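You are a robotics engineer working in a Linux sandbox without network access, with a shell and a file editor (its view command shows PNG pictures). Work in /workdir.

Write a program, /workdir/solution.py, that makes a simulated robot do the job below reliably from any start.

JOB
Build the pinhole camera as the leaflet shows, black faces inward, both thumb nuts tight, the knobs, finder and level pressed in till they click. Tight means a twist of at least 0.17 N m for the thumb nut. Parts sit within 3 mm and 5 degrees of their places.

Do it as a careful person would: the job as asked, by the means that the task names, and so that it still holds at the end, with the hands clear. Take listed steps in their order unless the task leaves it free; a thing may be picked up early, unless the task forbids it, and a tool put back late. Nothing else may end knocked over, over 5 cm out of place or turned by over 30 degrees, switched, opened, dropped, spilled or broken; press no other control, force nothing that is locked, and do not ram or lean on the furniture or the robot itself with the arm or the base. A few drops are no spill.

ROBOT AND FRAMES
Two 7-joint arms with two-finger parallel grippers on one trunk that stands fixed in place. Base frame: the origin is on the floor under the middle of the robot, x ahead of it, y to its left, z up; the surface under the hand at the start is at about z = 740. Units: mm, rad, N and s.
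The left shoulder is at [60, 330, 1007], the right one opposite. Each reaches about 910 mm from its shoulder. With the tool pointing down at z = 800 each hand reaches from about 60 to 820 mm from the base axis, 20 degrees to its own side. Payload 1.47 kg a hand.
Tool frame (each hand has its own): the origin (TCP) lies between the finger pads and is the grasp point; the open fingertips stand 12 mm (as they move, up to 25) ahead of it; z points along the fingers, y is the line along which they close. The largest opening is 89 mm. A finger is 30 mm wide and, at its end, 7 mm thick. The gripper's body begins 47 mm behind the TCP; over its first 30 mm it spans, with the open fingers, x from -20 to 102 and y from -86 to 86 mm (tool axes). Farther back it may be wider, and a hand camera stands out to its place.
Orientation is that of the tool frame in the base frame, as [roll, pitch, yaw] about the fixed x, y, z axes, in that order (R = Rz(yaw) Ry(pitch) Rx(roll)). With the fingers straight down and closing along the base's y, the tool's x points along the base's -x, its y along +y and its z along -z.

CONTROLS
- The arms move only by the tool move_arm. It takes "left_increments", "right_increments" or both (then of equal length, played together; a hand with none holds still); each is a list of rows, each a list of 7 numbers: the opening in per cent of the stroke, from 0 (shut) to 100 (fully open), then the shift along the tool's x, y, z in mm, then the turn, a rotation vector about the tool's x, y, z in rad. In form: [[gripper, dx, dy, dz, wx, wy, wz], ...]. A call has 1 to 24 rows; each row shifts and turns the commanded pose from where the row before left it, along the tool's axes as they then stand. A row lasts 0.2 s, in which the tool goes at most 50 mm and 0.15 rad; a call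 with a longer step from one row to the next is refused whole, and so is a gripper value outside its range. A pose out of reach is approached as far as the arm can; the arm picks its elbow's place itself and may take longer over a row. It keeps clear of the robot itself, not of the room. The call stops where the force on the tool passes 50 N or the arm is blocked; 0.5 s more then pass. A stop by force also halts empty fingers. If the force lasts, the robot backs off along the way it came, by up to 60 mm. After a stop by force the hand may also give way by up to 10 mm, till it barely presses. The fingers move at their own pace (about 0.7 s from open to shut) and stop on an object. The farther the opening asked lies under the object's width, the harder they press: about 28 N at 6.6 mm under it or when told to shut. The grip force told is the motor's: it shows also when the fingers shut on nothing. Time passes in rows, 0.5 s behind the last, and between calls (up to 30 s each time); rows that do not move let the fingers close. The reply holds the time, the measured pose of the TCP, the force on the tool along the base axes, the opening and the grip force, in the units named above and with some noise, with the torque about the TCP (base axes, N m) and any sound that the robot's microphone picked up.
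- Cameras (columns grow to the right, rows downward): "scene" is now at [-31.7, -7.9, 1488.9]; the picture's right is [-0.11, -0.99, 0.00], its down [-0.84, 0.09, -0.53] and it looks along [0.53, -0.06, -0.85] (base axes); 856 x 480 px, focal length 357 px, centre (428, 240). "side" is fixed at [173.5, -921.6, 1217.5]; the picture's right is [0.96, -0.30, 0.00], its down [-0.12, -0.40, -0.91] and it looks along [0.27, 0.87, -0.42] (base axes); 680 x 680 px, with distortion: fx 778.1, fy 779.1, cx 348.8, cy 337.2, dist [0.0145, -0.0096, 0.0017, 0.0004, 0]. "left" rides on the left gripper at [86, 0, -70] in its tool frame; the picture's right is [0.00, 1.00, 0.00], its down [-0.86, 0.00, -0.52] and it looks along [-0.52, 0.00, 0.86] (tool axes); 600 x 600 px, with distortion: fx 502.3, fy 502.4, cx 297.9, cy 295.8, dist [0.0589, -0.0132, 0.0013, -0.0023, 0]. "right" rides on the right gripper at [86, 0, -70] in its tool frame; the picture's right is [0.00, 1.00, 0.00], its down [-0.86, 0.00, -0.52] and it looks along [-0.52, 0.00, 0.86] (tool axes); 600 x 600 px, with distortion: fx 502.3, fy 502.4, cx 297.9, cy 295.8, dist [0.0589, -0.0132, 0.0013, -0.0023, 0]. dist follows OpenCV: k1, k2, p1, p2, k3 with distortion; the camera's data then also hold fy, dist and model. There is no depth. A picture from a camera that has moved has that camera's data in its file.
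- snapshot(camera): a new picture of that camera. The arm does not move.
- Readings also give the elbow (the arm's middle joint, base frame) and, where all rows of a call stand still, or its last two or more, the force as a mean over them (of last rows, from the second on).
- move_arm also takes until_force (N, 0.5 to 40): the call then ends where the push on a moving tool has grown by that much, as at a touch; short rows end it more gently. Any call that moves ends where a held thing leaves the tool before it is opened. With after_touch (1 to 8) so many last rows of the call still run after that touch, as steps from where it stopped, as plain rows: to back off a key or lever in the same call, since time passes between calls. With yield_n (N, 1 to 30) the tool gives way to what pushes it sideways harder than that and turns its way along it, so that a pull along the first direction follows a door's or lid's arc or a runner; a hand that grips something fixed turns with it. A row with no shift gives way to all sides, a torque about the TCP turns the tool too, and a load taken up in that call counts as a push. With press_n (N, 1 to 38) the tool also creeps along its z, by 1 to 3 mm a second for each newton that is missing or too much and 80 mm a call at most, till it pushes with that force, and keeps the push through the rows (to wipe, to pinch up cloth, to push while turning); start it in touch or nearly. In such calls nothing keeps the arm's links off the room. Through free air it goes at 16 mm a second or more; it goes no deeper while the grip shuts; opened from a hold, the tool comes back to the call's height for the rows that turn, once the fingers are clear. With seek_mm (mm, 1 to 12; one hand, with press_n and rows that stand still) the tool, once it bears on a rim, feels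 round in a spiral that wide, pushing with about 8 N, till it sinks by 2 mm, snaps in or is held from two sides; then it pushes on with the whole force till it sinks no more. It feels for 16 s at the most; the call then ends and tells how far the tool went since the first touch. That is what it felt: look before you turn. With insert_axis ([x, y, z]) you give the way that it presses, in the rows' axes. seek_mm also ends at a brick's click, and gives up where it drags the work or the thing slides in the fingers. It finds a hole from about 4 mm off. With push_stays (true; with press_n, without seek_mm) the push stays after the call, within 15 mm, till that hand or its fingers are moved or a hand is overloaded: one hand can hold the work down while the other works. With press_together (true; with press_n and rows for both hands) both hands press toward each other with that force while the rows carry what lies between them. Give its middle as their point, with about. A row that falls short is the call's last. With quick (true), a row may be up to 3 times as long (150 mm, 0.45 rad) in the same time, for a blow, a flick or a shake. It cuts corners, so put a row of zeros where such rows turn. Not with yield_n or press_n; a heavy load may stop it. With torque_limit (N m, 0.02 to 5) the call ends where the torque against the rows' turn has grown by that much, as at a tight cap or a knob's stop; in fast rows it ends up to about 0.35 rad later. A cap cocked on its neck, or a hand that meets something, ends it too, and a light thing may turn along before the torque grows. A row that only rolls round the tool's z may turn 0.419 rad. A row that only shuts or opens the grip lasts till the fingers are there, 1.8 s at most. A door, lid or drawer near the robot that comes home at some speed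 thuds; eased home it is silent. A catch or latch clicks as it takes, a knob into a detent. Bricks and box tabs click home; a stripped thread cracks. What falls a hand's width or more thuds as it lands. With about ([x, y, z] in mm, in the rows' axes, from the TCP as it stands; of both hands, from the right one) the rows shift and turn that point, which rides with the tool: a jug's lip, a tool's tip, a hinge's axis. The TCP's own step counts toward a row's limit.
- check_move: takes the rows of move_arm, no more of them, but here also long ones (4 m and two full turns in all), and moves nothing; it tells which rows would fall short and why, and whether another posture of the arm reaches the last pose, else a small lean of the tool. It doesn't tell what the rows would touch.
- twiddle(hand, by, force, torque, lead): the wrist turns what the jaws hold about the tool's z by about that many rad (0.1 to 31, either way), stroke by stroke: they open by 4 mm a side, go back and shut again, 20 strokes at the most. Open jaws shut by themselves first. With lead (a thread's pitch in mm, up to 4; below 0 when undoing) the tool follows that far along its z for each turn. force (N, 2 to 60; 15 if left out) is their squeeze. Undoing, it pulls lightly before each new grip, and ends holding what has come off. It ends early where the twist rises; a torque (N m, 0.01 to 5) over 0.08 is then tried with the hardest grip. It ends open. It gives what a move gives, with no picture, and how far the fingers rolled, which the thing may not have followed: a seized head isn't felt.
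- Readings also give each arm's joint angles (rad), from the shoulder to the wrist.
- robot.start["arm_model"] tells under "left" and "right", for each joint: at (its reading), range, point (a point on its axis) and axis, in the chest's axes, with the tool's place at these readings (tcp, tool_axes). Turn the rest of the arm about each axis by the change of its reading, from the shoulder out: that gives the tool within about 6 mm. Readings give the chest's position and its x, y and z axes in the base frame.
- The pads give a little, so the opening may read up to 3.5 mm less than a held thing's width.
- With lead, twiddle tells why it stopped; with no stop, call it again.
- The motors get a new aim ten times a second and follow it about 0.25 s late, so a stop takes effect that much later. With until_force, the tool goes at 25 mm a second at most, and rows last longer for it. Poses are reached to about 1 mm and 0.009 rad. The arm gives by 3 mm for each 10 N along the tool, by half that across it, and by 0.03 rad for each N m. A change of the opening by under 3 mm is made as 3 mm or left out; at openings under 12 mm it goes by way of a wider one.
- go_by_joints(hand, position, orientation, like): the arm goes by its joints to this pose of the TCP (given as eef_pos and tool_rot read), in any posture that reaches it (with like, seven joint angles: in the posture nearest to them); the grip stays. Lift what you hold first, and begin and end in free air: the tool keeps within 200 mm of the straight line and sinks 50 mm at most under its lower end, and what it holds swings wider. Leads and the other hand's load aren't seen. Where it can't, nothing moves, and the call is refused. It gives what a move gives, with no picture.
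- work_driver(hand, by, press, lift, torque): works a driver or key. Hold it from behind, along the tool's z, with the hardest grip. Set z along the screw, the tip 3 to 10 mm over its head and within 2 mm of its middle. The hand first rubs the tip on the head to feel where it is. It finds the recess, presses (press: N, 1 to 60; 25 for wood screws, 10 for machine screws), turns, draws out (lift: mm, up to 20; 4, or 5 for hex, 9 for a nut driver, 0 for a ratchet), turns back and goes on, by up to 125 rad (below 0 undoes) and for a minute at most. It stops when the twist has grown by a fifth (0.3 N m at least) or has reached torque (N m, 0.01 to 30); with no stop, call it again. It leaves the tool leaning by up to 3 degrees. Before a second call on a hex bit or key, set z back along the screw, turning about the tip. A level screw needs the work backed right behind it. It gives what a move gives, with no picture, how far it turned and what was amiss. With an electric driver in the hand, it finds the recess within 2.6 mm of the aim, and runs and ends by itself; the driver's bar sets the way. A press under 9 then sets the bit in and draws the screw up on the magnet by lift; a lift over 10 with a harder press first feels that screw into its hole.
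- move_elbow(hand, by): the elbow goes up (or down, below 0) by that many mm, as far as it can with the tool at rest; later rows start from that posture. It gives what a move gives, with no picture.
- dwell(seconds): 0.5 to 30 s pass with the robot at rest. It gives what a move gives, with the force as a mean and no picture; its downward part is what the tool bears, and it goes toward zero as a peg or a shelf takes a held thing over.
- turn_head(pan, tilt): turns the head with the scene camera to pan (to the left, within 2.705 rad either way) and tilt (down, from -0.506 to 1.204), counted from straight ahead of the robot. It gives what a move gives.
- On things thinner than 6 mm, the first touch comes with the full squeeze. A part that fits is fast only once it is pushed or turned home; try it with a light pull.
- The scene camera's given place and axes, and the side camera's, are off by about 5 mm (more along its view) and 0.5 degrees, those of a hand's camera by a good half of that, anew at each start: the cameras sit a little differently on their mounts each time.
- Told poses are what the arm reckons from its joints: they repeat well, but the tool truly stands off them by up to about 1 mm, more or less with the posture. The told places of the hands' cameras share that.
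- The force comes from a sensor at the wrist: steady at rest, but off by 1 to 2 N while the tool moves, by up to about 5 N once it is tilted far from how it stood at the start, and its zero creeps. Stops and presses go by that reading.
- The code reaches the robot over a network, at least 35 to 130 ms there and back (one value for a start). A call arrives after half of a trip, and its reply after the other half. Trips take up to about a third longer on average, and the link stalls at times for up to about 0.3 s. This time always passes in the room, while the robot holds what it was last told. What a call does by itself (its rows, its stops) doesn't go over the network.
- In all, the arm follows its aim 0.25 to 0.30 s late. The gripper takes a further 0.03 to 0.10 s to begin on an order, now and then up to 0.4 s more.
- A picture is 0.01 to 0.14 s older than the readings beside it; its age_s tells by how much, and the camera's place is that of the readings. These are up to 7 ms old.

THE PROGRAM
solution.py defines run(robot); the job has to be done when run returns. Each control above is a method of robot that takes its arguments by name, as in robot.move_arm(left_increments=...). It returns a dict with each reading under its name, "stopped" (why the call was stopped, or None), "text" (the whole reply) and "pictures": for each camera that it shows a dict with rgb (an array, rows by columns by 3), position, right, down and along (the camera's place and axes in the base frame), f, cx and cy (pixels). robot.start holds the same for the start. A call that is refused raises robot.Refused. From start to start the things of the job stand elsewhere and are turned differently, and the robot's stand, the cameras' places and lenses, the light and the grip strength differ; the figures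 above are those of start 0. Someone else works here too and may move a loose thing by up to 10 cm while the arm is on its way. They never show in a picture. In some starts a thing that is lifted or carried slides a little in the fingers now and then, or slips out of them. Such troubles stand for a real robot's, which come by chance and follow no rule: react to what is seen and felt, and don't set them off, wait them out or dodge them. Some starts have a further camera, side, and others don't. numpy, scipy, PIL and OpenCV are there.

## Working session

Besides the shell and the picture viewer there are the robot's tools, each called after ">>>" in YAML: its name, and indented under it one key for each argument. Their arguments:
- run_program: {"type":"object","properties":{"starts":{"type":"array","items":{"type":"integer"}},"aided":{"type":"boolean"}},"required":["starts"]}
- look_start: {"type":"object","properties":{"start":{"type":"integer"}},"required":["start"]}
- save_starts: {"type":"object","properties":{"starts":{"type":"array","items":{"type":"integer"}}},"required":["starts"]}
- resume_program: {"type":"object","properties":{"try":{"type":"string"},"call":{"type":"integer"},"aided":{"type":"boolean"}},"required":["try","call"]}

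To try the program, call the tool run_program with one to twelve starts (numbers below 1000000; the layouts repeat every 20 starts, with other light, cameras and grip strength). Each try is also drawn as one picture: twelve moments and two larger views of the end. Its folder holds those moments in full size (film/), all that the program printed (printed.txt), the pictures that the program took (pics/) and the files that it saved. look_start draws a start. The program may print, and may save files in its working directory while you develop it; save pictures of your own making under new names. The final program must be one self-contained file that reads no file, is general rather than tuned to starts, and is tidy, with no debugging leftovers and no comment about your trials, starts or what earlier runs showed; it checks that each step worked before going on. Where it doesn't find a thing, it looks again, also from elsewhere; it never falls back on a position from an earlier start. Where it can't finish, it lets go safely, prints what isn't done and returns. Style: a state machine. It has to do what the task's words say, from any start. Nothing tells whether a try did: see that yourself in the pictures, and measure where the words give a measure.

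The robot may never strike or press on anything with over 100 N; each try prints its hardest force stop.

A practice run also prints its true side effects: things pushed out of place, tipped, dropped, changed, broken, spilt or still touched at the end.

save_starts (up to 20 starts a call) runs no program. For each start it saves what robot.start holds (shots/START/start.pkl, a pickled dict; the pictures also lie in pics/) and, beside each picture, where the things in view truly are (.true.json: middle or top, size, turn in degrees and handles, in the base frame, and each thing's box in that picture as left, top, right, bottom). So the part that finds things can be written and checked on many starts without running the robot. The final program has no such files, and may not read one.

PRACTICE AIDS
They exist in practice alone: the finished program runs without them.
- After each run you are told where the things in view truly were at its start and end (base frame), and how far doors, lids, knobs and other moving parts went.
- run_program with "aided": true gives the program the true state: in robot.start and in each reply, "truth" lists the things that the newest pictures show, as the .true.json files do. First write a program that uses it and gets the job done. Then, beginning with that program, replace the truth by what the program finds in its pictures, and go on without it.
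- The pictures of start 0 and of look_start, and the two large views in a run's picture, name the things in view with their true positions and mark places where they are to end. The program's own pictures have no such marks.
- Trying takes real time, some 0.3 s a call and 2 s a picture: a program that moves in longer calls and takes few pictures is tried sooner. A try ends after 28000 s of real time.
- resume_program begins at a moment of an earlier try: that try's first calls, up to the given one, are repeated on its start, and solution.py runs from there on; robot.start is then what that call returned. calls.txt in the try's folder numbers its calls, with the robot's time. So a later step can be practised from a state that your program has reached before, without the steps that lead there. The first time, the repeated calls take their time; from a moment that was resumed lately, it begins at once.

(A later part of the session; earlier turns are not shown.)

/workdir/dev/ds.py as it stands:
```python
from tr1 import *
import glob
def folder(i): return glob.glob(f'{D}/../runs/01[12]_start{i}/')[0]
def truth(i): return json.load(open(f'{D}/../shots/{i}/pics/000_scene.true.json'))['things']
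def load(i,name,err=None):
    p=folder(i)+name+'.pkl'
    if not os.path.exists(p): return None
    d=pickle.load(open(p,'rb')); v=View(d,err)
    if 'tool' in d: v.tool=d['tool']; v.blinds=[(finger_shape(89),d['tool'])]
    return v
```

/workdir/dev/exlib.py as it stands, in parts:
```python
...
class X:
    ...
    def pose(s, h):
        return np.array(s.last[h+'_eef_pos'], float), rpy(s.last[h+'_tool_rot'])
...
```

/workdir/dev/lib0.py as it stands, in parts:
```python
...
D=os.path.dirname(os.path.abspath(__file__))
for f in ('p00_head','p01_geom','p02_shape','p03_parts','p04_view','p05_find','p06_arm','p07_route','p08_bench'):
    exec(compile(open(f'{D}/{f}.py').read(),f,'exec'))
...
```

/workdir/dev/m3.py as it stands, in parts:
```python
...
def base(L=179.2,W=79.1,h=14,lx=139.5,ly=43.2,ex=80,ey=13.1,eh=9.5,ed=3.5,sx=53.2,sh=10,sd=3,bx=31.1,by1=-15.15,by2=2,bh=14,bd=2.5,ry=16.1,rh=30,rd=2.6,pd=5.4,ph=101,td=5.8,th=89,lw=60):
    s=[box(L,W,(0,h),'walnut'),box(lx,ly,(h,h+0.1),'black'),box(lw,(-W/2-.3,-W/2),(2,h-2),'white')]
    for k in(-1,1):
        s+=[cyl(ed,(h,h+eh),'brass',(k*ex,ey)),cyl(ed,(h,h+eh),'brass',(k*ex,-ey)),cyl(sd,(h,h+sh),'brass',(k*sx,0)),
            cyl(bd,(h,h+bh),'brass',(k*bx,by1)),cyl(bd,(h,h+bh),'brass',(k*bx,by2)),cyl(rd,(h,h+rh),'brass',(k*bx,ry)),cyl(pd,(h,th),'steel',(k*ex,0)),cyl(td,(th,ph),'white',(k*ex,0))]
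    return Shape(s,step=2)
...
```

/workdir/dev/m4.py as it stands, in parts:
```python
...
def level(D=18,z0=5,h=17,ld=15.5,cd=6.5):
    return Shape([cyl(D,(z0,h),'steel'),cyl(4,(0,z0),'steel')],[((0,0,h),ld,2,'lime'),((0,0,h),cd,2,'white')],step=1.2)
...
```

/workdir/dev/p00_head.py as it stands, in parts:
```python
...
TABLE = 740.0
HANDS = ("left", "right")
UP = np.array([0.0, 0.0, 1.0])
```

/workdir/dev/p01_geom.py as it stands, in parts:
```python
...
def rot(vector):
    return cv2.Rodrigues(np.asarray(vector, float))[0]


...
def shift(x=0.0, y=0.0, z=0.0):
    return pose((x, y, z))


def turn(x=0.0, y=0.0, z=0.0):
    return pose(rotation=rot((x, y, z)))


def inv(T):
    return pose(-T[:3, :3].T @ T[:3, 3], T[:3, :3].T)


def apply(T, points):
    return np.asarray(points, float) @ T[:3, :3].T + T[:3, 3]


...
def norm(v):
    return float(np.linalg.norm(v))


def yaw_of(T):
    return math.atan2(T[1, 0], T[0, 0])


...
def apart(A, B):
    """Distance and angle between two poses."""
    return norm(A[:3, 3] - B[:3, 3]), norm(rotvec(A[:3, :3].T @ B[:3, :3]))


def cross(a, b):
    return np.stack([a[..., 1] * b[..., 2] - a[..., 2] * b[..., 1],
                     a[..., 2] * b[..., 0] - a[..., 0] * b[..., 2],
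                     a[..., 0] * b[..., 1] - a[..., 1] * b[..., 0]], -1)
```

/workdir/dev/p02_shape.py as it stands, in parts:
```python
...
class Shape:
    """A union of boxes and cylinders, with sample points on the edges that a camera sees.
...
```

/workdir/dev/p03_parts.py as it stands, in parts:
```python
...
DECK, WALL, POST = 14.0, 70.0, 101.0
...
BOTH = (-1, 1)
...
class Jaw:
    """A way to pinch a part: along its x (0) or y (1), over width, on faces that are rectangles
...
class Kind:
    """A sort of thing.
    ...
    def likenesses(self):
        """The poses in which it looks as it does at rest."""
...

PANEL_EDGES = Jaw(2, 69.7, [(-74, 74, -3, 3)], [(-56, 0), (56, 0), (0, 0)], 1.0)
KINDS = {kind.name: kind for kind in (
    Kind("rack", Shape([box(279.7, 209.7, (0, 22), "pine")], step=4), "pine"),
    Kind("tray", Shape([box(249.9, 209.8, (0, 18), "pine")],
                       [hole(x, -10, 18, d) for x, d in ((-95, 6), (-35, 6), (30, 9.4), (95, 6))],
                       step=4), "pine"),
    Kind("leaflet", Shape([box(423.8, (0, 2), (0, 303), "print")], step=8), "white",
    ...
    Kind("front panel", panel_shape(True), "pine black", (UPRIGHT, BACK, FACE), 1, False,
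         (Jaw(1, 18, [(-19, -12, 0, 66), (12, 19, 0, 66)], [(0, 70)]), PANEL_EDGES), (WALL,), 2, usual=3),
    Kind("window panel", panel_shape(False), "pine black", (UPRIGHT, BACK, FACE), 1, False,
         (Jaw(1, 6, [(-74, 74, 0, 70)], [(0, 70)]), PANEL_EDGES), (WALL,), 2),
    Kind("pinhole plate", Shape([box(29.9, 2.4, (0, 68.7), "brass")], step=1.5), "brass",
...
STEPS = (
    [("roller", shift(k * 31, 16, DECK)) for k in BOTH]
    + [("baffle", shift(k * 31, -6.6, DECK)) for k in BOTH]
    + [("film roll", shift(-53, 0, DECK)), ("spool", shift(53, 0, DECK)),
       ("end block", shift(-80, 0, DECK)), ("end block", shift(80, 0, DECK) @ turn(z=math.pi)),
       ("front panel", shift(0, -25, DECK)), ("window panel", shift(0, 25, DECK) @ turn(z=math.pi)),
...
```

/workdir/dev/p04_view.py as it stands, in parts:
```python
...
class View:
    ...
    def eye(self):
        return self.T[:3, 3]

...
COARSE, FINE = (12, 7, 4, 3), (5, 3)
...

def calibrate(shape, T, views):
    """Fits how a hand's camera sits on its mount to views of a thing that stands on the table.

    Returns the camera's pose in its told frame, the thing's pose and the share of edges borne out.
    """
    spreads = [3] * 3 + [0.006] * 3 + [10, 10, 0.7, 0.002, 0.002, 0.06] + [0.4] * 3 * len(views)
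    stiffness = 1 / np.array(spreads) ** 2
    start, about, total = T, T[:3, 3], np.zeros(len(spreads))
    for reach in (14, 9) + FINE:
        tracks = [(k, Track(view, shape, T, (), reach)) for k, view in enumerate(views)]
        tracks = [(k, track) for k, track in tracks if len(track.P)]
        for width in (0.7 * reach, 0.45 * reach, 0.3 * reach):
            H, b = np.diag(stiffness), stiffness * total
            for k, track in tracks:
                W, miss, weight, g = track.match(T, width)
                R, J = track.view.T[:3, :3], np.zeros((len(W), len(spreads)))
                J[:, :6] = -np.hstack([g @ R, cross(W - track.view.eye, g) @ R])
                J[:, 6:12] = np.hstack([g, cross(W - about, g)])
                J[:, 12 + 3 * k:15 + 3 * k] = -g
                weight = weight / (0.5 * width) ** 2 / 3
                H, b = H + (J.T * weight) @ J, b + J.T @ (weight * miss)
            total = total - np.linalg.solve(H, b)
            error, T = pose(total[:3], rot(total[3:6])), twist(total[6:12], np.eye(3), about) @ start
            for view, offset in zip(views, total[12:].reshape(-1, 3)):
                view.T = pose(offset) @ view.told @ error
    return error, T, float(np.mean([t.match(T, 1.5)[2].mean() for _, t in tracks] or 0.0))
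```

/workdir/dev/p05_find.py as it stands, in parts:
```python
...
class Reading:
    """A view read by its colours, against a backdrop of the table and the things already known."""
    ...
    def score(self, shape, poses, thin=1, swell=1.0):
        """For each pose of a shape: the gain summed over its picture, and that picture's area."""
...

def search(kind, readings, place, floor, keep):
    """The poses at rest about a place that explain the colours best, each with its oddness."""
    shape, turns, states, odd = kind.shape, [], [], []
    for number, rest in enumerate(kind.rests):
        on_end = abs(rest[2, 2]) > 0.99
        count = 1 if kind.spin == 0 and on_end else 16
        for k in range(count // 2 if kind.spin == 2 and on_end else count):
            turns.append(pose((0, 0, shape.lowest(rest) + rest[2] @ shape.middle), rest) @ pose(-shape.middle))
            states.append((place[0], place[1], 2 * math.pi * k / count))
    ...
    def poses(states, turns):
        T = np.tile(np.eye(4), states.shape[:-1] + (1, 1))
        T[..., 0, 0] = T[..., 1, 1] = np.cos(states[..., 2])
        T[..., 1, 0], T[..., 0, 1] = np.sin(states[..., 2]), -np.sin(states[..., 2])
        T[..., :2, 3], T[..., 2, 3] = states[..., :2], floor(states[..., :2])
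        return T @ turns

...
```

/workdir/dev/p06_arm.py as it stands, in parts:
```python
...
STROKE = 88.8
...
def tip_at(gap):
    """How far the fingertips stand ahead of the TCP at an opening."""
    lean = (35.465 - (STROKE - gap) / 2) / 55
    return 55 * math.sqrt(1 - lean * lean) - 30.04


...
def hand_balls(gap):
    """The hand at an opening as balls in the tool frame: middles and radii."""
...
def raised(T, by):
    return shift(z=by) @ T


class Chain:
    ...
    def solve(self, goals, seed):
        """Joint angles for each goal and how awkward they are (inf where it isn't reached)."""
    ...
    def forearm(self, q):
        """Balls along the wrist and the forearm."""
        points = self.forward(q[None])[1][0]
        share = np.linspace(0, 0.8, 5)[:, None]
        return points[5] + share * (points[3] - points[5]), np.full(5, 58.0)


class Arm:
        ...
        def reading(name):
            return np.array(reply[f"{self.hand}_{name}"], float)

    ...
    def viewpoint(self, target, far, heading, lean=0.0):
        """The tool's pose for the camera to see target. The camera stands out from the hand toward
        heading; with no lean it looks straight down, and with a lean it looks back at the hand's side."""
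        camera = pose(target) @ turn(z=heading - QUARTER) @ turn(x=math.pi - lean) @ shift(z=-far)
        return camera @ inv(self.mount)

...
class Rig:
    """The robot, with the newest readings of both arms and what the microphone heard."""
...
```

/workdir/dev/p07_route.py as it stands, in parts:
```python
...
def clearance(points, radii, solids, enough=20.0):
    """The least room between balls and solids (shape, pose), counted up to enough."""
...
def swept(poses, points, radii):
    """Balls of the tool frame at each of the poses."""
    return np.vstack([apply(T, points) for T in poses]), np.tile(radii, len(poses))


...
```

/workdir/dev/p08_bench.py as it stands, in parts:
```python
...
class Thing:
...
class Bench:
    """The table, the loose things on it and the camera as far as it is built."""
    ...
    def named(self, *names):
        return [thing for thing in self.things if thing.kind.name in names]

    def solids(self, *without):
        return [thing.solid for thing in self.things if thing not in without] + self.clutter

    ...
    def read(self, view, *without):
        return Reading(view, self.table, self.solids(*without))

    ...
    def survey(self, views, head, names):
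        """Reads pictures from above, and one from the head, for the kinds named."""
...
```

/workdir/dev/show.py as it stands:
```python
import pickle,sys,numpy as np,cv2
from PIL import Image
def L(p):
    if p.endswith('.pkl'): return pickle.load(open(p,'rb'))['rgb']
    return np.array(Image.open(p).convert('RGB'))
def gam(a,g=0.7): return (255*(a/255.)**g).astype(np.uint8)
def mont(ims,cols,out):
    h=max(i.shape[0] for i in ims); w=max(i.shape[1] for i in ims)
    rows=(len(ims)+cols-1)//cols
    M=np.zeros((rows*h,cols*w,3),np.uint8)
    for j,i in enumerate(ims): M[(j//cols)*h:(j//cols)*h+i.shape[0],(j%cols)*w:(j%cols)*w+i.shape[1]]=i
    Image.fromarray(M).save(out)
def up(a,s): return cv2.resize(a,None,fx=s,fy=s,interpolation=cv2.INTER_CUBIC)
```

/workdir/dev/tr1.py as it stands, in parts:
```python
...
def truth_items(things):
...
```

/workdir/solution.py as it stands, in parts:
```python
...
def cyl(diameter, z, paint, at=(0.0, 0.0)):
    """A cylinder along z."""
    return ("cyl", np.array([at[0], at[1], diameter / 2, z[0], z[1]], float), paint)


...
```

View /workdir/v/leaf0.png

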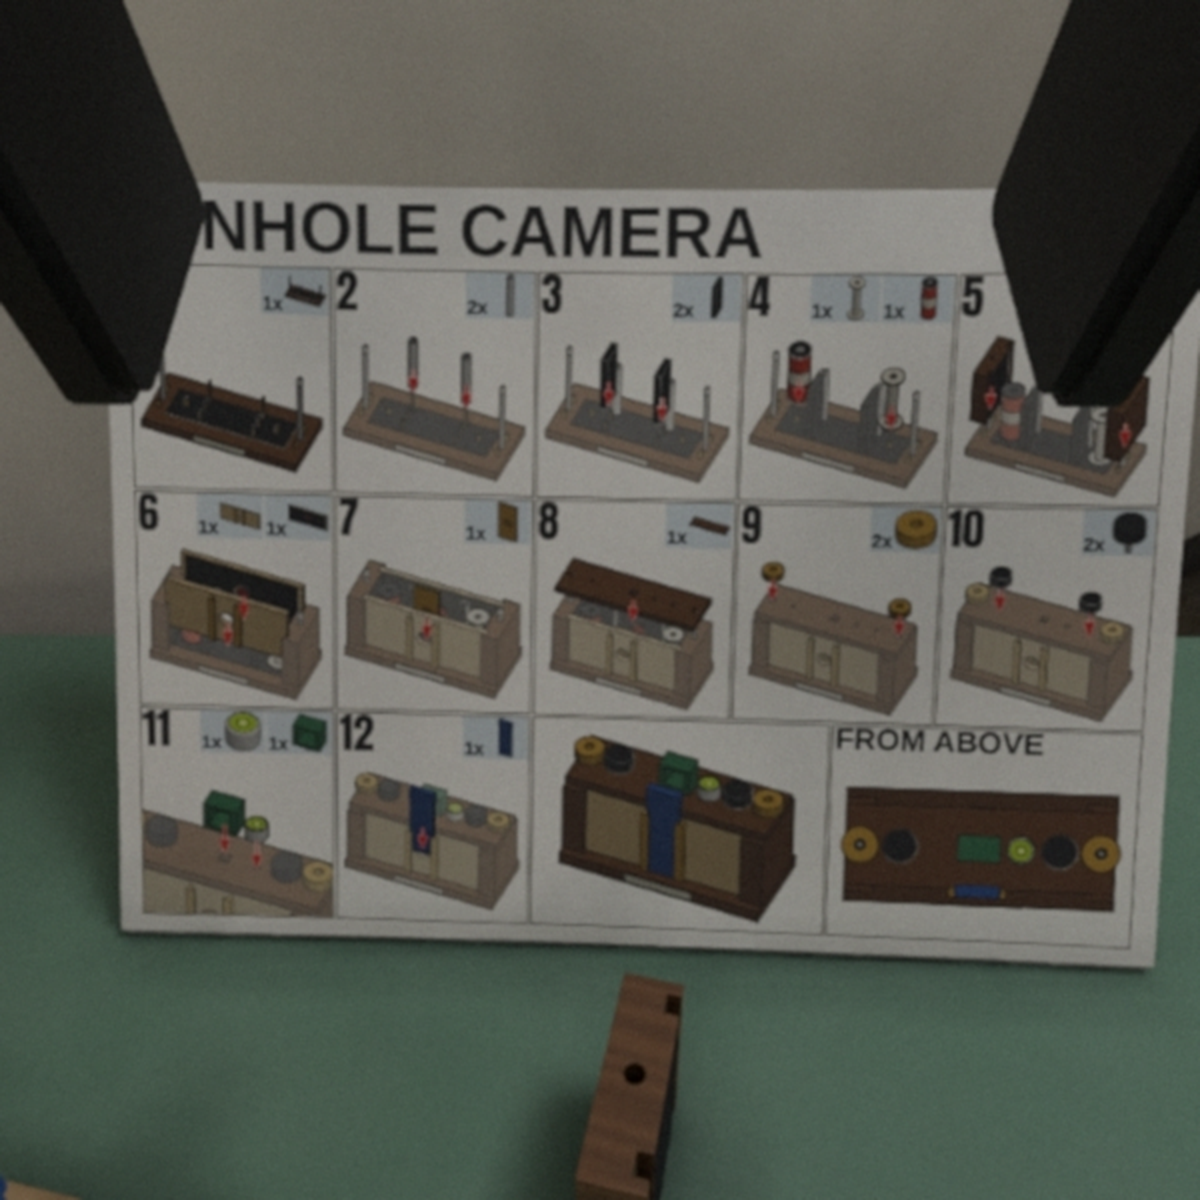

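```bash
cd /workdir/dev; python - <<'E'
s=open('p04_view.py').read()
s=s.replace('''def calibrate(shape, T, views):
    """Fits how a hand's camera sits on its mount to views of a thing that stands on the table.

    Returns the camera's pose in its told frame, the thing's pose and the share of edges borne out.
    """''','''def calibrate(shape, T, views, offsets):
    """Fits how a hand's camera sits on its mount to views of a thing that stands on the table.

    offsets are the shifts of the camera that lay the thing roughly on its picture in each view.
    Returns the camera's pose in its told frame, the thing's pose and the share of edges borne out.
    """''')
s=s.replace('''    start, about, total = T, T[:3, 3], np.zeros(len(spreads))
    for reach in (14, 9) + FINE:
''','''    start, about, total = T, T[:3, 3], np.concatenate([np.zeros(12), *offsets])
    for view, offset in zip(views, offsets):
        view.T = pose(offset) @ view.told
    for reach in (9, 7) + FINE:
''')
open('p04_view.py','w').write(s)
s=open('p05_find.py').read()
s=s.replace('''def search(kind''','''def nudge(shape, T, reading, span=16.0, count=17):
    """The shift across the line of sight that lays a shape best on its colours."""
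    steps = np.linspace(-span, span, count)
    grid = np.array(list(itertools.product(steps, steps))) @ reading.view.T[:3, :2].T
    return grid[reading.score(shape, np.array([pose(d) @ T for d in grid]))[0].argmax()]


def search(kind''')
open('p05_find.py','w').write(s)
E
cat > c4.py <<'E'
from ds import *
import sys,time
M=pickle.load(open('mounts.pkl','rb'))
for i in map(int,sys.argv[1:]):
    t=time.time()
    views=[load(i,f'{h}_{n}') for h in HANDS for n in('s0','s1')]
    b=Bench(); b.survey(views,load(i,'scene'),('base',))
    T0=[T[0] for k,T in truth_items(truth(i)) if k.name=='base'][0]
    if not b.named('base'): print(i,'no base'); continue
    T=b.named('base')[0].T; sh=KINDS['base'].shape; s=f'{i} {time.time()-t:.1f}s {np.round(apart(T,T0),2)}'
    for h in HANDS:
        vs=[v for v in (load(i,f'{h}_c{k}') for k in range(4)) if v]
        t=time.time()
        offs=[-nudge(sh,T,Reading(v)) for v in vs]
        r=[calibrate(sh,U,vs,offs) for U in (T,T@turn(z=math.pi))]
        r.sort(key=lambda x:-x[2]); E,U,q=r[0]
        s+=f' | {len(vs)} q {q:.3f} {r[1][2]:.3f} dE {np.round(apart(E,M[i,h])[0],2)} dT {(U-T0)[:3,3]} {math.degrees(apart(U,T0)[1]):.1f} {time.time()-t:.1f}s'
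    print(s,flush=True)
E
export OMP_NUM_THREADS=1; (python c4.py $(seq 20 29) > /tmp/a.txt 2>&1 & python c4.py $(seq 30 39) > /tmp/b.txt 2>&1; wait); cat /tmp/a.txt /tmp/b.txt
```

```text
20 1.6s [5.23 0.03] | 4 q 0.780 0.725 dE 0.7 dT [-1.37  1.3   0.75] 0.1 0.5s | 4 q 0.806 0.749 dE 0.83 dT [-0.61  0.13 -0.13] 0.1 0.5s
21 1.2s [5.47 0.01] | 4 q 0.767 0.720 dE 3.28 dT [ 0.68  0.76 -2.98] 0.6 0.6s | 4 q 0.755 0.704 dE 3.28 dT [ 0.46  0.39 -4.2 ] 0.3 0.5s
22 1.1s [4.4  0.01] | 4 q 0.773 0.722 dE 1.28 dT [1.3  1.14 1.68] 0.3 0.5s | 4 q 0.746 0.697 dE 1.09 dT [0.53 0.72 0.97] 0.4 0.8s
23 1.7s [3.   0.01] | 4 q 0.763 0.710 dE 0.37 dT [-0.12 -0.08 -0.04] 0.2 0.6s | 4 q 0.788 0.742 dE 0.22 dT [-0.11 -0.38 -0.16] 0.3 0.6s
24 1.2s [3.52 0.05] | 3 q 0.688 0.614 dE 1.44 dT [ 0.99 -0.88  1.63] 1.6 0.4s | 4 q 0.721 0.636 dE 1.24 dT [ 0.46 -0.01  0.42] 0.7 0.5s
25 1.7s [4.66 0.01] | 4 q 0.791 0.741 dE 0.46 dT [-0.45  1.47 -0.24] 0.4 0.5s | 4 q 0.777 0.716 dE 0.22 dT [ 0.89  0.2  -1.03] 0.3 0.5s
26 1.3s [2.17 0.01] | 4 q 0.777 0.735 dE 1.22 dT [1.49 0.24 1.25] 0.3 0.6s | 4 q 0.778 0.735 dE 1.1 dT [ 0.26 -0.01  0.21] 0.2 0.6s
27 1.3s [4.77 0.01] | 4 q 0.768 0.706 dE 1.55 dT [ 0.05 -1.82  1.88] 0.2 0.5s | 3 q 0.796 0.756 dE 2.08 dT [-0.02 -0.64  1.21] 0.1 0.4s
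28 1.2s [4.02 0.02] | 4 q 0.774 0.725 dE 1.44 dT [ 0.55  1.27 -1.84] 0.4 0.6s | 4 q 0.772 0.724 dE 1.38 dT [-0.24  0.17 -2.24] 0.6 0.6s
29 1.2s [1.94 0.01] | 3 q 0.777 0.734 dE 0.61 dT [0.92 0.14 0.06] 0.5 0.4s | 4 q 0.774 0.726 dE 0.25 dT [-0.35  0.88 -0.38] 0.1 0.5s
30 1.3s [5.74 0.02] | 4 q 0.777 0.719 dE 0.92 dT [ 0.92  0.31 -1.12] 0.4 0.6s | 4 q 0.788 0.728 dE 1.17 dT [ 0.72  1.06 -1.59] 0.6 0.5s
31 1.3s [8.77 0.02] | 4 q 0.778 0.730 dE 5.33 dT [-0.17  1.55 -4.9 ] 0.1 0.6s | 4 q 0.767 0.720 dE 5.33 dT [-0.48 -0.12 -6.25] 0.2 0.6s
32 1.2s [2.45 0.01] | 4 q 0.784 0.739 dE 0.82 dT [ 1.46  0.26 -0.85] 0.1 0.7s | 4 q 0.777 0.734 dE 0.83 dT [ 0.11 -0.92 -1.41] 0.2 0.7s
33 1.1s [7.97 3.14] | 4 q 0.793 0.740 dE 3.98 dT [-1.51 -2.34 -4.27] 0.3 0.8s | 4 q 0.795 0.739 dE 3.73 dT [-0.11 -0.66 -4.74] 0.5 0.8s
34 1.5s [8.43 0.01] | 4 q 0.784 0.721 dE 2.5 dT [-0.26 -1.19 -2.38] 0.4 0.5s | 3 q 0.781 0.724 dE 5.36 dT [ 0.3  -1.21 -4.12] 0.1 0.4s
35 1.2s [4.73 0.01] | 4 q 0.775 0.732 dE 1.51 dT [-0.31 -0.64 -1.54] 0.1 0.6s | 4 q 0.776 0.729 dE 1.48 dT [-0.88  0.7  -2.31] 0.3 0.6s
36 1.3s [5.42 0.03] | 3 q 0.775 0.734 dE 3.85 dT [-0.12  1.37 -3.99] 0.8 0.5s | 4 q 0.790 0.736 dE 3.45 dT [-0.34  0.95 -4.13] 0.3 0.6s
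37 1.2s [5.09 3.14] | 4 q 0.759 0.727 dE 2.3 dT [ 0.13 -0.89 -2.12] 0.4 0.5s | 4 q 0.770 0.713 dE 2.23 dT [ 0.24  0.7  -2.98] 0.2 0.6s
38 1.4s [2.82 0.01] | 4 q 0.779 0.728 dE 1.39 dT [0.22 1.51 2.  ] 0.6 0.6s | 4 q 0.765 0.716 dE 1.47 dT [-0.38 -0.04  0.79] 0.5 0.5s
39 1.2s [5.06 0.01] | 4 q 0.716 0.630 dE 2.94 dT [-1.23  0.86 -3.05] 0.6 0.6s | 4 q 0.779 0.724 dE 3.04 dT [-0.74  0.76 -4.2 ] 0.2 0.6s
```

```bash
cd /workdir/dev; python - <<'E'
s=open('c4.py').read()
s=s.replace('''        offs=[-nudge(sh,T,Reading(v)) for v in vs]
        r=[calibrate(sh,U,vs,offs) for U in (T,T@turn(z=math.pi))]
''','''        rs=[Reading(v) for v in vs]
        def cal(U):
            for _ in range(2):
                for v in vs: v.T=v.told
                U=pose((*U[:2,3],TABLE),rot((0,0,yaw_of(U))))
                E,U,q=calibrate(sh,U,vs,[-nudge(sh,U,r) for r in rs])
            return E,U,q
        r=[cal(U) for U in (T,T@turn(z=math.pi))]
''')
open('c4.py','w').write(s)
E
export OMP_NUM_THREADS=1; (python c4.py $(seq 20 29) > /tmp/a.txt 2>&1 & python c4.py $(seq 30 39) > /tmp/b.txt 2>&1; wait); cat /tmp/a.txt /tmp/b.txt
```

```text
20 1.4s [5.23 0.03] | 4 q 0.782 0.727 dE 0.1 dT [-1.4   1.23 -0.05] 0.2 1.2s | 4 q 0.807 0.750 dE 0.01 dT [-0.62  0.14 -0.91] 0.2 1.1s
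21 1.3s [5.47 0.01] | 4 q 0.767 0.720 dE 0.02 dT [0.54 0.83 0.35] 0.6 1.3s | 4 q 0.757 0.705 dE 0.01 dT [ 0.33  0.25 -0.79] 0.4 1.2s
22 1.3s [4.4  0.01] | 4 q 0.773 0.722 dE 0.0 dT [1.34 1.12 0.4 ] 0.3 1.2s | 4 q 0.745 0.696 dE 0.21 dT [ 0.56  0.8  -0.32] 0.3 1.2s
23 1.1s [3.   0.01] | 4 q 0.763 0.711 dE 0.02 dT [-0.08 -0.13 -0.26] 0.2 1.2s | 4 q 0.789 0.742 dE 0.02 dT [-0.09 -0.4  -0.36] 0.3 1.1s
24 1.2s [3.52 0.05] | 3 q 0.766 0.706 dE 0.01 dT [ 1.49 -0.97  0.19] 0.3 0.8s | 4 q 0.763 0.696 dE 0.0 dT [ 0.66 -0.08 -0.81] 0.3 1.1s
25 1.2s [4.66 0.01] | 4 q 0.791 0.742 dE 0.01 dT [-0.45  1.45 -0.01] 0.3 1.0s | 4 q 0.778 0.716 dE 0.01 dT [ 0.89  0.16 -0.76] 0.2 1.2s
26 1.3s [2.17 0.01] | 4 q 0.778 0.736 dE 0.0 dT [1.54 0.2  0.13] 0.2 1.2s | 4 q 0.778 0.736 dE 0.01 dT [ 0.31  0.04 -0.89] 0.2 1.1s
27 1.2s [4.77 0.01] | 4 q 0.771 0.708 dE 0.01 dT [ 0.11 -1.79  0.23] 0.2 1.2s | 3 q 0.800 0.759 dE 0.01 dT [ 0.09 -0.36 -0.79] 0.3 0.8s
28 1.2s [4.02 0.02] | 4 q 0.775 0.728 dE 0.03 dT [ 0.5   1.25 -0.35] 0.3 1.2s | 4 q 0.776 0.728 dE 0.21 dT [-0.32  0.   -0.75] 0.6 1.6s
29 1.5s [1.94 0.01] | 3 q 0.781 0.736 dE 0.03 dT [0.81 0.06 0.06] 0.2 1.2s | 4 q 0.776 0.728 dE 0.02 dT [-0.37  0.86 -0.37] 0.1 1.3s
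30 1.3s [5.74 0.02] | 4 q 0.779 0.720 dE 0.02 dT [ 0.87  0.4  -0.05] 0.2 1.3s | 4 q 0.791 0.731 dE 0.03 dT [ 0.65  1.07 -0.57] 0.6 1.1s
31 1.1s [8.77 0.02] | 4 q 0.778 0.731 dE 0.01 dT [-0.36  1.67  0.49] 0.1 1.3s | 4 q 0.767 0.722 dE 0.02 dT [-0.65 -0.33 -0.86] 0.2 1.2s
32 1.3s [2.45 0.01] | 4 q 0.785 0.740 dE 0.01 dT [ 1.43  0.25 -0.04] 0.1 1.3s | 4 q 0.777 0.736 dE 0.01 dT [ 0.07 -0.98 -0.59] 0.3 1.4s
33 1.1s [7.97 3.14] | 4 q 0.794 0.740 dE 0.03 dT [-1.62 -2.25 -0.41] 0.3 1.1s | 4 q 0.797 0.740 dE 0.07 dT [-0.22 -0.8  -0.85] 0.4 1.2s
34 1.2s [8.43 0.01] | 4 q 0.785 0.720 dE 0.01 dT [-0.35 -1.07  0.17] 0.4 1.3s | 3 q 0.782 0.726 dE 1.54 dT [ 0.41 -1.1  -0.33] 0.1 0.9s
35 1.2s [4.73 0.01] | 4 q 0.777 0.734 dE 0.01 dT [-0.34 -0.6  -0.03] 0.1 1.3s | 4 q 0.777 0.729 dE 0.02 dT [-0.92  0.65 -0.78] 0.3 1.3s
36 1.2s [5.42 0.03] | 3 q 0.783 0.740 dE 0.01 dT [-0.3   1.88 -0.03] 0.1 0.8s | 4 q 0.794 0.740 dE 0.02 dT [-0.47  0.96 -0.99] 0.2 1.2s
37 1.3s [5.09 3.14] | 4 q 0.762 0.730 dE 0.02 dT [ 0.03 -0.83  0.1 ] 0.4 1.2s | 4 q 0.771 0.714 dE 0.01 dT [ 0.11  0.59 -0.71] 0.1 1.1s
38 1.2s [2.82 0.01] | 4 q 0.780 0.729 dE 0.01 dT [0.3  1.42 0.54] 0.6 1.3s | 4 q 0.767 0.718 dE 0.01 dT [-0.3  -0.07 -0.68] 0.4 1.6s
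39 1.5s [5.06 0.01] | 4 q 0.774 0.719 dE 0.02 dT [-1.54  1.07  0.06] 0.7 1.6s | 4 q 0.779 0.724 dE 0.01 dT [-0.87  0.68 -1.09] 0.2 1.4s
```

```bash
cd /workdir/dev; cat > p09_plan.py <<'E'
# ---------------------------------------------------------------- planning a pick and a place

BACK_OFF, STEEPEST = 45.0, math.radians(62)


class Grasp:
    """The tool's pose G in a part's frame when the jaws are shut on its width."""

    def __init__(self, G, width, cost):
        self.G, self.width, self.cost = G, width, cost


@functools.lru_cache(maxsize=None)
def grasps(kind):
    found = []
    for jaw in kind.jaws:
        y, u = np.eye(3)[jaw.axis], np.eye(3)[1 - jaw.axis]
        faces = np.array([a * u + z * UP for u0, u1, z0, z1 in jaw.faces
                          for a in np.arange(u0 + 0.5, u1) for z in np.arange(z0 + 0.5, z1)])
        points, radii = hand_balls(round(jaw.width + 4))
        reach, angles = tip_at(jaw.width), np.radians(range(-150 if kind.spin == 1 else 0, 151, 15))
        for (a, height), angle, depth in itertools.product(jaw.aims, angles, (4, 6.5, 9, 12, 16, 21)):
            z = math.sin(angle) * u - math.cos(angle) * UP
            G = pose(a * u + height * UP + (depth - reach) * z, np.column_stack([cross(y, z), y, z]))
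            local = apply(inv(G), faces)
            back = reach - local[:, 2]
            held = local[(back > 0.5) & (back < 34) & (np.abs(local[:, 0]) < np.minimum(14, 11 + 0.8 * back))]
            span = math.sqrt(held.var(0).sum()) if len(held) > 8 else 0.0
            if span > 1.6 and clearance(apply(G, points), radii, [(kind.shape, np.eye(4))], 1.0) > 0.6:
                lever = norm(cross(kind.shape.middle - G[:3, 3], z))
                cost = jaw.cost + 7 / min(span, 9) + 0.02 * lever
                found += [Grasp(G @ turn(z=roll), jaw.width, cost) for roll in (0, math.pi)]
    return found


def tilts(tools):
    return np.arccos(np.clip(-tools[..., 2, 2], -1, 1))


def tilt_cost(tools):
    return np.where(tilts(tools) < STEEPEST, 2.5 * tilts(tools) ** 2, np.inf)


def room_for(poses, gap, solids, enough=6.0):
    """The least room that the hand has at poses."""
    points, radii = swept(poses, *hand_balls(round(gap)))
    floor = (points[:, 2] - radii).min() - TABLE
    return floor if floor < 0 else min(3 * floor - 1.5, clearance(points, radii, solids, enough))


def backed(tool, *distances):
    return [tool @ shift(z=-distance) for distance in distances]


class Site:
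    """Where a part is taken or let go: its pose, the tool's, the opening, and how much too high."""

    def __init__(self, part, tool, gap, early, cost):
        self.part, self.tool, self.gap, self.early, self.cost = part, tool, gap, early, cost


def opening(tool, width, solids):
    """Ways to come at a part: the opening, no height, and the cost of the tightness."""
    shut = room_for([tool], width, solids)
    for spare, cost in ((16, 0.0), (10, 0.4), (6, 1.2)):
        gap = min(max(width + spare, 13), STROKE)
        room = shut if shut < 1 else min(shut, room_for(backed(tool, 0, 12, 26, BACK_OFF), gap, solids))
        if room >= 1:
            yield gap, 0.0, cost + 2.5 / room


def letting_go(tool, width, solids, fall):
    """Ways to let a part go: the opening, the height over its seat, and their cost."""
    gap = max(width + 6, 13)
    for early in np.linspace(0, fall, 1 + math.ceil(fall / 2)):
        high = raised(tool, early)
        room = room_for([high], width, solids)
        if room >= 0.9:
            room = min(room, room_for([raised(high, 12), raised(high, 30)], width, solids),
                       room_for(backed(high, 0, 12, 30), gap, solids))
        if room >= 0.9:
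            yield gap, early, 0.15 * early + 2 / room
            if room > 2.5:
                return


class Sites:
    """The best site for each arm and grasp among the poses that a part has or may get."""

    def __init__(self, poses, solids, fall=None, costs=0.0):
        self.poses, self.solids, self.fall, self.costs = np.array(poses), solids, fall, costs
        self.ways, self.known = {}, {}

    def bound(self, grasp):
        return float((tilt_cost(self.poses @ grasp.G) + self.costs).min())

    def _ways(self, grasp):
        if grasp not in self.ways:
            tools = self.poses @ grasp.G
            self.ways[grasp] = sites = []
            for part, tool, cost in zip(self.poses, tools, tilt_cost(tools) + self.costs):
                if np.isfinite(cost) and abs(tool[2, 1]) < 0.3:
                    ways = (opening(tool, grasp.width, self.solids) if self.fall is None
                            else letting_go(tool, grasp.width, self.solids, self.fall))
                    for gap, early, tight in sorted(ways, key=lambda way: way[2])[:1]:
                        sites.append(Site(part, tool, gap, early, cost + tight + 6 * abs(tool[2, 1])))
        return self.ways[grasp]

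    def best(self, arm, grasp):
        """The sites that the arm reaches, with their costs, the cheapest first."""
        if (arm, grasp) not in self.known:
            sites, ranked = self._ways(grasp), []
            if sites:
                tools = [site.tool for site in sites]
                Q, strain = arm.chain.solve(tools + [raised(T, 90) for T in tools], arm.q)
                strain = strain.reshape(2, -1).max(0) + 0.1 * np.abs(Q[:len(tools), 6] - arm.q[6])
                for site, cost, q in zip(sites, strain, Q):
                    if np.isfinite(cost) and clearance(*arm.chain.forearm(q), self.solids) > 10:
                        ranked.append((site.cost + cost, site))
            self.known[arm, grasp] = sorted(ranked, key=lambda item: item[0])
        return self.known[arm, grasp]


class Plan:
    def __init__(self, arm, grasp, pick, place, cost):
        self.arm, self.grasp, self.pick, self.place, self.cost = arm, grasp, pick, place, cost


def plans(kind, arms, picks, places, extra):
    """Ways to take a part from one of picks to one of places, the cheapest first.

    extra(arm) is what it costs to use that arm.
    """
    bounds = [(grasp.cost + picks.bound(grasp) + places.bound(grasp), grasp) for grasp in grasps(kind)]
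    waiting = []
    for bound, grasp in sorted(bounds, key=lambda item: item[0]) + [(np.inf, None)]:
        waiting.sort(key=lambda plan: plan.cost)
        while waiting and waiting[0].cost < bound + 1.5:
            yield waiting.pop(0)
        if not np.isfinite(bound):
            return
        for arm in arms:
            for first, pick in picks.best(arm, grasp)[:2]:
                for second, place in places.best(arm, grasp)[:3]:
                    waiting.append(Plan(arm, grasp, pick, place, grasp.cost + first + second + extra(arm)))


def squared(kind, T):
    """A round part's pose spun about its axis so that its y is level."""
    if kind.spin or abs(T[2, 2]) > 0.995:
        return T
    return T @ turn(z=math.atan2(T[2, 1], T[2, 0]))


def alike(kind, T):
    return [squared(kind, T) @ likeness for likeness in kind.likenesses()]


E
python - <<'E'
s=open('p03_parts.py').read()
s=s.replace('''PANEL_EDGES = Jaw(2, 69.7, [(-74, 74, -3, 3)], [(-56, 0), (56, 0), (0, 0)], 1.0)
''','''RAILS = Jaw(0, 37.8, [(-9, -3, 0, 66), (3, 9, 0, 66)], [(k * 11, z) for k in BOTH for z in (45, 58)], 1.0)
''')
s=s.replace('''[(0, 70)]), PANEL_EDGES), (WALL,), 2, usual=3)''','''[(0, 70)]), RAILS), (WALL,), 2, usual=3)''')
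s=s.replace('''(Jaw(1, 6, [(-74, 74, 0, 70)], [(0, 70)]), PANEL_EDGES), (WALL,), 2)''','''[Jaw(1, 6, [(-74, 74, 0, 70)], [(0, 70)])], (WALL,), 2)''')
open('p03_parts.py','w').write(s)
s=open('lib0.py').read()
s=s.replace("'p08_bench'):","'p08_bench','p09_plan'):")
open('lib0.py','w').write(s)
E
cat > e1.py <<'E'
from ds import *
import sys,time
class R: pass
def mkrig(i):
    r=R(); r.start=pickle.load(open(f'../shots/{i}/start.pkl','rb')); rig=Rig(r)
    for a in rig.arms:
        T=a.viewpoint(np.array([480,a.side*390,740.]),540,0,0); a.q=a.chain.solve([T],a.q)[0][0]; a.T=a.aim=T
    return rig
def mkbench(i):
    th,cl,tb=pickle.load(open(f'/tmp/bench{i}.pkl','rb')); b=Bench(); b.table=tb
    b.things=[Thing(KINDS[n],T) for n,T in th]; b.clutter=[(Shape([cyl(2*r,(0,100),'print')],step=30),T) for r,T in cl]
    return b
if __name__=='__main__':
  for k in KINDS.values():
    t=time.time(); n=len(grasps(k)); 
    if n and '-g' in sys.argv: print(k.name,n,round(time.time()-t,2))
  for i in [int(a) for a in sys.argv[1:] if a[0]!='-']:
    rig=mkrig(i); b=mkbench(i); base=b.named('base')[0]; s=f'{i}'
    for name,seat in STEPS:
        th=b.named(name)
        if not th: s+=f' |{name} missing'; continue
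        th=th[0]; k=th.kind; t=time.time()
        p=next(plans(k,rig.arms,Sites(alike(k,th.T),b.solids(th)),Sites([base.T@seat@L for L in k.likenesses()[:24]],b.solids(th),k.fall),lambda a:0),None)
        t=time.time()-t
        if p is None: s+=f' |{name} NONE z{th.T[2,2]:.1f} {t:.0f}s'
        elif '-v' in sys.argv: 
            tip=apply(p.grasp.G,(0,0,tip_at(p.grasp.width)))
            print(name,p.arm.hand,f'cost {p.cost:.1f} g {p.grasp.cost:.1f} w {p.grasp.width} tip',tip,'tilt',np.degrees([tilts(p.pick.tool),tilts(p.place.tool)]),'gap',p.pick.gap,'early',p.place.early,'x',(inv(base.T)@p.place.tool)[:3,0],f'{t:.1f}s')
        elif p.cost>5 or t>3: s+=f' |{name[:6]} {p.arm.hand[0]}{p.cost:.1f} {math.degrees(tilts(p.pick.tool)):.0f}/{math.degrees(tilts(p.place.tool)):.0f}'+(f' {t:.0f}s' if t>3 else '')
        th.T=base.T@seat; th.kind=Kind('x',k.shape,'')
    print(s,flush=True)
E
export OMP_NUM_THREADS=1; ls /tmp/bench20.pkl && python e1.py -g -v 20
```

```text
/tmp/bench20.pkl
roller 388 0.05
baffle 782 0.14
film roll 388 0.05
spool 228 0.04
end block 1728 0.36
front panel 108 0.18
window panel 124 0.06
pinhole plate 776 0.07
top plate 548 0.07
thumb nut 258 0.02
knob 368 0.03
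level 368 0.02
finder 792 0.07
shutter 622 0.05
roller right cost 1.8 g 0.8 w 10 tip [ 0.  0. 28.] tilt [0.2  0.08] gap 26 early 0.0 x [-0.71  0.71  0.  ] 0.5s
roller right cost 1.8 g 0.8 w 10 tip [ 0.  0. 28.] tilt [0.2  0.08] gap 26 early 0.0 x [-0.5   0.87  0.  ] 0.6s
baffle left cost 2.1 g 0.8 w 8 tip [ 0.   0.  47.5] tilt [0.17 0.08] gap 24 early 0.0 x [-0.  1.  0.] 0.1s
baffle left cost 2.2 g 0.8 w 8 tip [ 0.   0.  47.5] tilt [0.17 0.08] gap 24 early 0.0 x [-0.  1.  0.] 0.1s
film roll right cost 2.8 g 0.8 w 25 tip [ 1.04  0.   28.64] tilt [14.63 15.08] gap 41 early 0.0 x [-0.97  0.   -0.26] 19.1s
spool right cost 4.5 g 1.8 w 12 tip [ 0.  0. 15.] tilt [0.17 0.08] gap 28 early 0.0 x [-1.  0.  0.] 13.5s
end block right cost 1.8 g 0.8 w 66 tip [ 0.  0. 42.] tilt [0.13 0.08] gap 82 early 0.0 x [-1.  0.  0.] 0.1s
end block right cost 1.9 g 0.8 w 66 tip [ 0.  0. 42.] tilt [0.29 0.08] gap 82 early 0.0 x [ 1. -0. -0.] 0.1s
front panel left cost 1.8 g 0.8 w 18 tip [ 0.  0. 61.] tilt [0.17 0.08] gap 34 early 0.0 x [-1.  0.  0.] 0.0s
window panel left cost 1.8 g 0.8 w 6 tip [ 0.  0. 54.] tilt [0.17 0.08] gap 22 early 0.0 x [ 1. -0. -0.] 0.0s
pinhole plate left cost 3.6 g 0.9 w 2.5 tip [ 0.   0.  64.7] tilt [0.17 0.08] gap 18.5 early 8.0 x [ 1. -0. -0.] 4.2s
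top plate right cost 2.1 g 0.9 w 56 tip [0. 0. 4.] tilt [0.2  0.08] gap 72 early 0.0 x [-1.  0.  0.] 0.4s
thumb nut right cost 3.6 g 2.4 w 25 tip [0. 0. 4.] tilt [0.38 0.08] gap 41 early 0.0 x [0. 1. 0.] 2.0s
thumb nut left cost 3.4 g 2.4 w 25 tip [0. 0. 4.] tilt [0.5  0.08] gap 41 early 0.0 x [0.5  0.87 0.  ] 1.5s
knob right cost 9.6 g 3.5 w 24.4 tip [ 3.46  0.   13.8 ] tilt [31.57 59.93] gap 40.4 early 0.0 x [ 0.35  0.35 -0.87] 0.5s
level right cost 4.3 g 3.1 w 18.2 tip [-4.  0.  3.] tilt [0.28 0.08] gap 34.2 early 0.0 x [-1.  0.  0.] 12.3s
shutter left cost 2.3 g 0.9 w 7.5 tip [ 0.   0.  89.5] tilt [0.17 0.08] gap 23.5 early 0.0 x [ 1. -0. -0.] 1.0s
20 |knob NONE z0.5 0s |finder NONE z0.0 0s
```

```bash
cd /workdir/dev; python - <<'E'
s=open('p09_plan.py').read()
a=s.index('class Sites:'); b=s.index('def squared(')
s=s[:a]+'''class Sites:
    """The poses that a part has, or may get if a fall is given, and how the arms can serve them."""

    def __init__(self, poses, solids, fall=None, costs=0.0):
        self.poses, self.solids, self.fall, self.costs = np.array(poses), solids, fall, costs
        self.strains, self.ways = {}, {}

    def leaning(self, grasp):
        tools = self.poses @ grasp.G
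        askew = np.abs(tools[:, 2, 1])
        fair = (tilts(tools) < STEEPEST) & (askew < 0.3)
        return np.where(fair, 2.5 * tilts(tools) ** 2 + 6 * askew + self.costs, np.inf)

    def strain(self, arm, grasp):
        """For each pose, how awkward the arm stands; the same for all grasps of a family."""
        if (arm, grasp.family) not in self.strains:
            self.strains[arm, grasp.family] = costs = self.leaning(grasp)
            fair = np.flatnonzero(np.isfinite(costs))
            tools = self.poses[fair] @ grasp.G
            Q, strain = arm.chain.solve(np.concatenate([tools, raised(tools, 90)]), arm.q)
            for k, q, cost in zip(fair, Q, strain.reshape(2, -1).max(0)):
                free = np.isfinite(cost) and clearance(*arm.chain.forearm(q), self.solids) > 10
                costs[k] += cost + 0.1 * abs(q[6] - arm.q[6]) if free else np.inf
        return self.strains[arm, grasp.family]

    def way(self, grasp, k):
        if (grasp, k) not in self.ways:
            tool = self.poses[k] @ grasp.G
            ways = (opening(tool, grasp.width, self.solids) if self.fall is None
                    else letting_go(tool, grasp.width, self.solids, self.fall))
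            self.ways[grasp, k] = min(((cost, Site(self.poses[k], tool, gap, early)) for gap, early, cost in ways),
                                      key=lambda way: way[0], default=(np.inf, None))
        return self.ways[grasp, k]

    def best(self, arm, grasp):
        """The cheapest site for an arm and a grasp, after its cost."""
        strain, best = self.strain(arm, grasp), (np.inf, None)
        for k in np.argsort(strain):
            if strain[k] >= best[0] - 0.1:
                break
            cost, site = self.way(grasp, k)
            best = (cost + strain[k], site) if cost + strain[k] < best[0] else best
        return best


class Plan:
    def __init__(self, arm, grasp, pick, place, cost):
        self.arm, self.grasp, self.pick, self.place, self.cost = arm, grasp, pick, place, cost


def plans(kind, picks, places, arms):
    """Ways to take a part from one of picks to one of places, the cheapest first.

    arms maps each arm to the cost of using it.
    """
    bounds = [(grasp.cost + extra + picks.strain(arm, grasp).min() + places.strain(arm, grasp).min(), arm, grasp)
              for grasp in grasps(kind) if np.isfinite(picks.leaning(grasp).min() + places.leaning(grasp).min())
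              for arm, extra in arms.items()]
    waiting = []
    for bound, arm, grasp in sorted(bounds, key=lambda item: item[0]) + [(np.inf, None, None)]:
        waiting.sort(key=lambda plan: plan.cost)
        while waiting and waiting[0].cost < bound + 0.3:
            yield waiting.pop(0)
        if not np.isfinite(bound):
            return
        first, pick = picks.best(arm, grasp)
        second, place = places.best(arm, grasp) if pick else (np.inf, None)
        if place:
            waiting.append(Plan(arm, grasp, pick, place, grasp.cost + arms[arm] + first + second))


'''+s[b:]
s=s.replace('''    """The tool's pose G in a part's frame when the jaws are shut on its width."""

    def __init__(self, G, width, cost):
        self.G, self.width, self.cost = G, width, cost
''','''    """The tool's pose G in a part's frame when the jaws are shut on its width. The grasps of a
    family differ only by a shift."""

    def __init__(self, G, width, cost, family):
        self.G, self.width, self.cost, self.family = G, width, cost, family
''')
s=s.replace('''cost = jaw.cost + 7 / min(span, 9) + 0.02 * lever
                found += [Grasp(G @ turn(z=roll), jaw.width, cost) for roll in (0, math.pi)]''','''cost = jaw.cost + 7 / min(span, 7) + 0.02 * lever + 0.04 * max(back.max() - 17, 0)
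                found += [Grasp(G @ turn(z=roll), jaw.width, cost, (jaw.axis, angle, roll))
                          for roll in (0, math.pi)]''')
s=s.replace("0.04 * max(back.max() - 17, 0)","0.04 * max(reach - held[:, 2].min() - 17, 0)")
s=s.replace('''def tilt_cost(tools):
    return np.where(tilts(tools) < STEEPEST, 2.5 * tilts(tools) ** 2, np.inf)


''','')
s=s.replace('''    def __init__(self, part, tool, gap, early, cost):
        self.part, self.tool, self.gap, self.early, self.cost = part, tool, gap, early, cost''','''    def __init__(self, part, tool, gap, early):
        self.part, self.tool, self.gap, self.early = part, tool, gap, early''')
s=s.replace("yield gap, 0.0, cost + 2.5 / room","yield gap, 0.0, cost + 2.5 * (1 / room - 1 / ROOMY)")
s=s.replace("yield gap, early, 0.15 * early + 2 / room","yield gap, early, 0.15 * early + 2 * (1 / room - 1 / ROOMY)")
s=s.replace("BACK_OFF, STEEPEST = 45.0, math.radians(62)","BACK_OFF, ROOMY, STEEPEST = 45.0, 5.0, math.radians(62)")
s=s.replace("def room_for(poses, gap, solids, enough=6.0):","def room_for(poses, gap, solids, enough=ROOMY):")
open('p09_plan.py','w').write(s)
s=open('e1.py').read()
s=s.replace("plans(k,rig.arms,Sites(alike(k,th.T),b.solids(th)),Sites([base.T@seat@L for L in k.likenesses()[:24]],b.solids(th),k.fall),lambda a:0)","plans(k,Sites(alike(k,th.T),b.solids(th)),Sites([base.T@seat@L for L in k.likenesses()[:24]],b.solids(th),k.fall),{a:0 for a in rig.arms})")
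open('e1.py','w').write(s)
E
export OMP_NUM_THREADS=1; python e1.py -v 20
```

```text
roller right cost 1.3 g 1.3 w 10 tip [ 0.  0. 39.] tilt [0.2  0.08] gap 26 early 0.0 x [-0.5   0.87  0.  ] 1.2s
roller right cost 1.3 g 1.3 w 10 tip [ 0.  0. 39.] tilt [0.2  0.08] gap 26 early 0.0 x [-0.26  0.97  0.  ] 1.2s
baffle left cost 1.2 g 1.0 w 8 tip [ 0.   0.  64.5] tilt [0.17 0.08] gap 24 early 0.0 x [-0.  1.  0.] 1.0s
baffle left cost 1.2 g 1.0 w 8 tip [ 0.   0.  64.5] tilt [0.17 0.08] gap 24 early 0.0 x [-0.  1.  0.] 0.9s
film roll right cost 2.9 g 1.7 w 25 tip [ 1.04  0.   28.64] tilt [14.63 15.08] gap 41 early 0.0 x [-0.97  0.   -0.26] 12.8s
spool left cost 3.8 g 1.9 w 25 tip [ 0.  0. 49.] tilt [0.17 0.08] gap 41 early 0.0 x [ 1. -0. -0.] 6.8s
end block right cost 1.3 g 1.0 w 66 tip [ 0.  0. 54.] tilt [0.13 0.08] gap 82 early 0.0 x [-1.  0.  0.] 1.4s
end block left cost 1.3 g 1.0 w 66 tip [ 0.  0. 54.] tilt [0.29 0.08] gap 82 early 0.0 x [-1.  0.  0.] 1.4s
front panel left cost 1.3 g 1.0 w 18 tip [ 0.  0. 61.] tilt [0.17 0.08] gap 34 early 0.0 x [-1.  0.  0.] 0.7s
window panel left cost 1.2 g 1.0 w 6 tip [ 0.  0. 66.] tilt [0.17 0.08] gap 22 early 0.0 x [ 1. -0. -0.] 0.7s
pinhole plate left cost 2.9 g 1.0 w 2.5 tip [ 0.   0.  64.7] tilt [0.17 0.08] gap 18.5 early 8.0 x [ 1. -0. -0.] 3.3s
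top plate right cost 1.4 g 1.0 w 56 tip [0. 0. 4.] tilt [0.2  0.08] gap 72 early 0.0 x [-1.  0.  0.] 0.7s
thumb nut right cost 2.7 g 2.4 w 25 tip [0. 0. 4.] tilt [0.38 0.08] gap 41 early 0.0 x [0. 1. 0.] 2.5s
thumb nut left cost 2.6 g 2.4 w 25 tip [0. 0. 4.] tilt [0.5  0.08] gap 41 early 0.0 x [0.5  0.87 0.  ] 1.8s
knob right cost 8.9 g 3.5 w 24.4 tip [ 3.46  0.   13.8 ] tilt [31.57 59.93] gap 40.4 early 0.0 x [ 0.35  0.35 -0.87] 0.7s
level right cost 3.5 g 3.1 w 18.2 tip [-4.  0.  3.] tilt [0.28 0.08] gap 34.2 early 0.0 x [-1.  0.  0.] 4.3s
shutter left cost 1.3 g 1.0 w 7.5 tip [ 0.  0. 92.] tilt [0.17 0.08] gap 23.5 early 0.0 x [ 1. -0. -0.] 0.9s
20 |knob NONE z0.5 1s |finder NONE z0.0 0s
```

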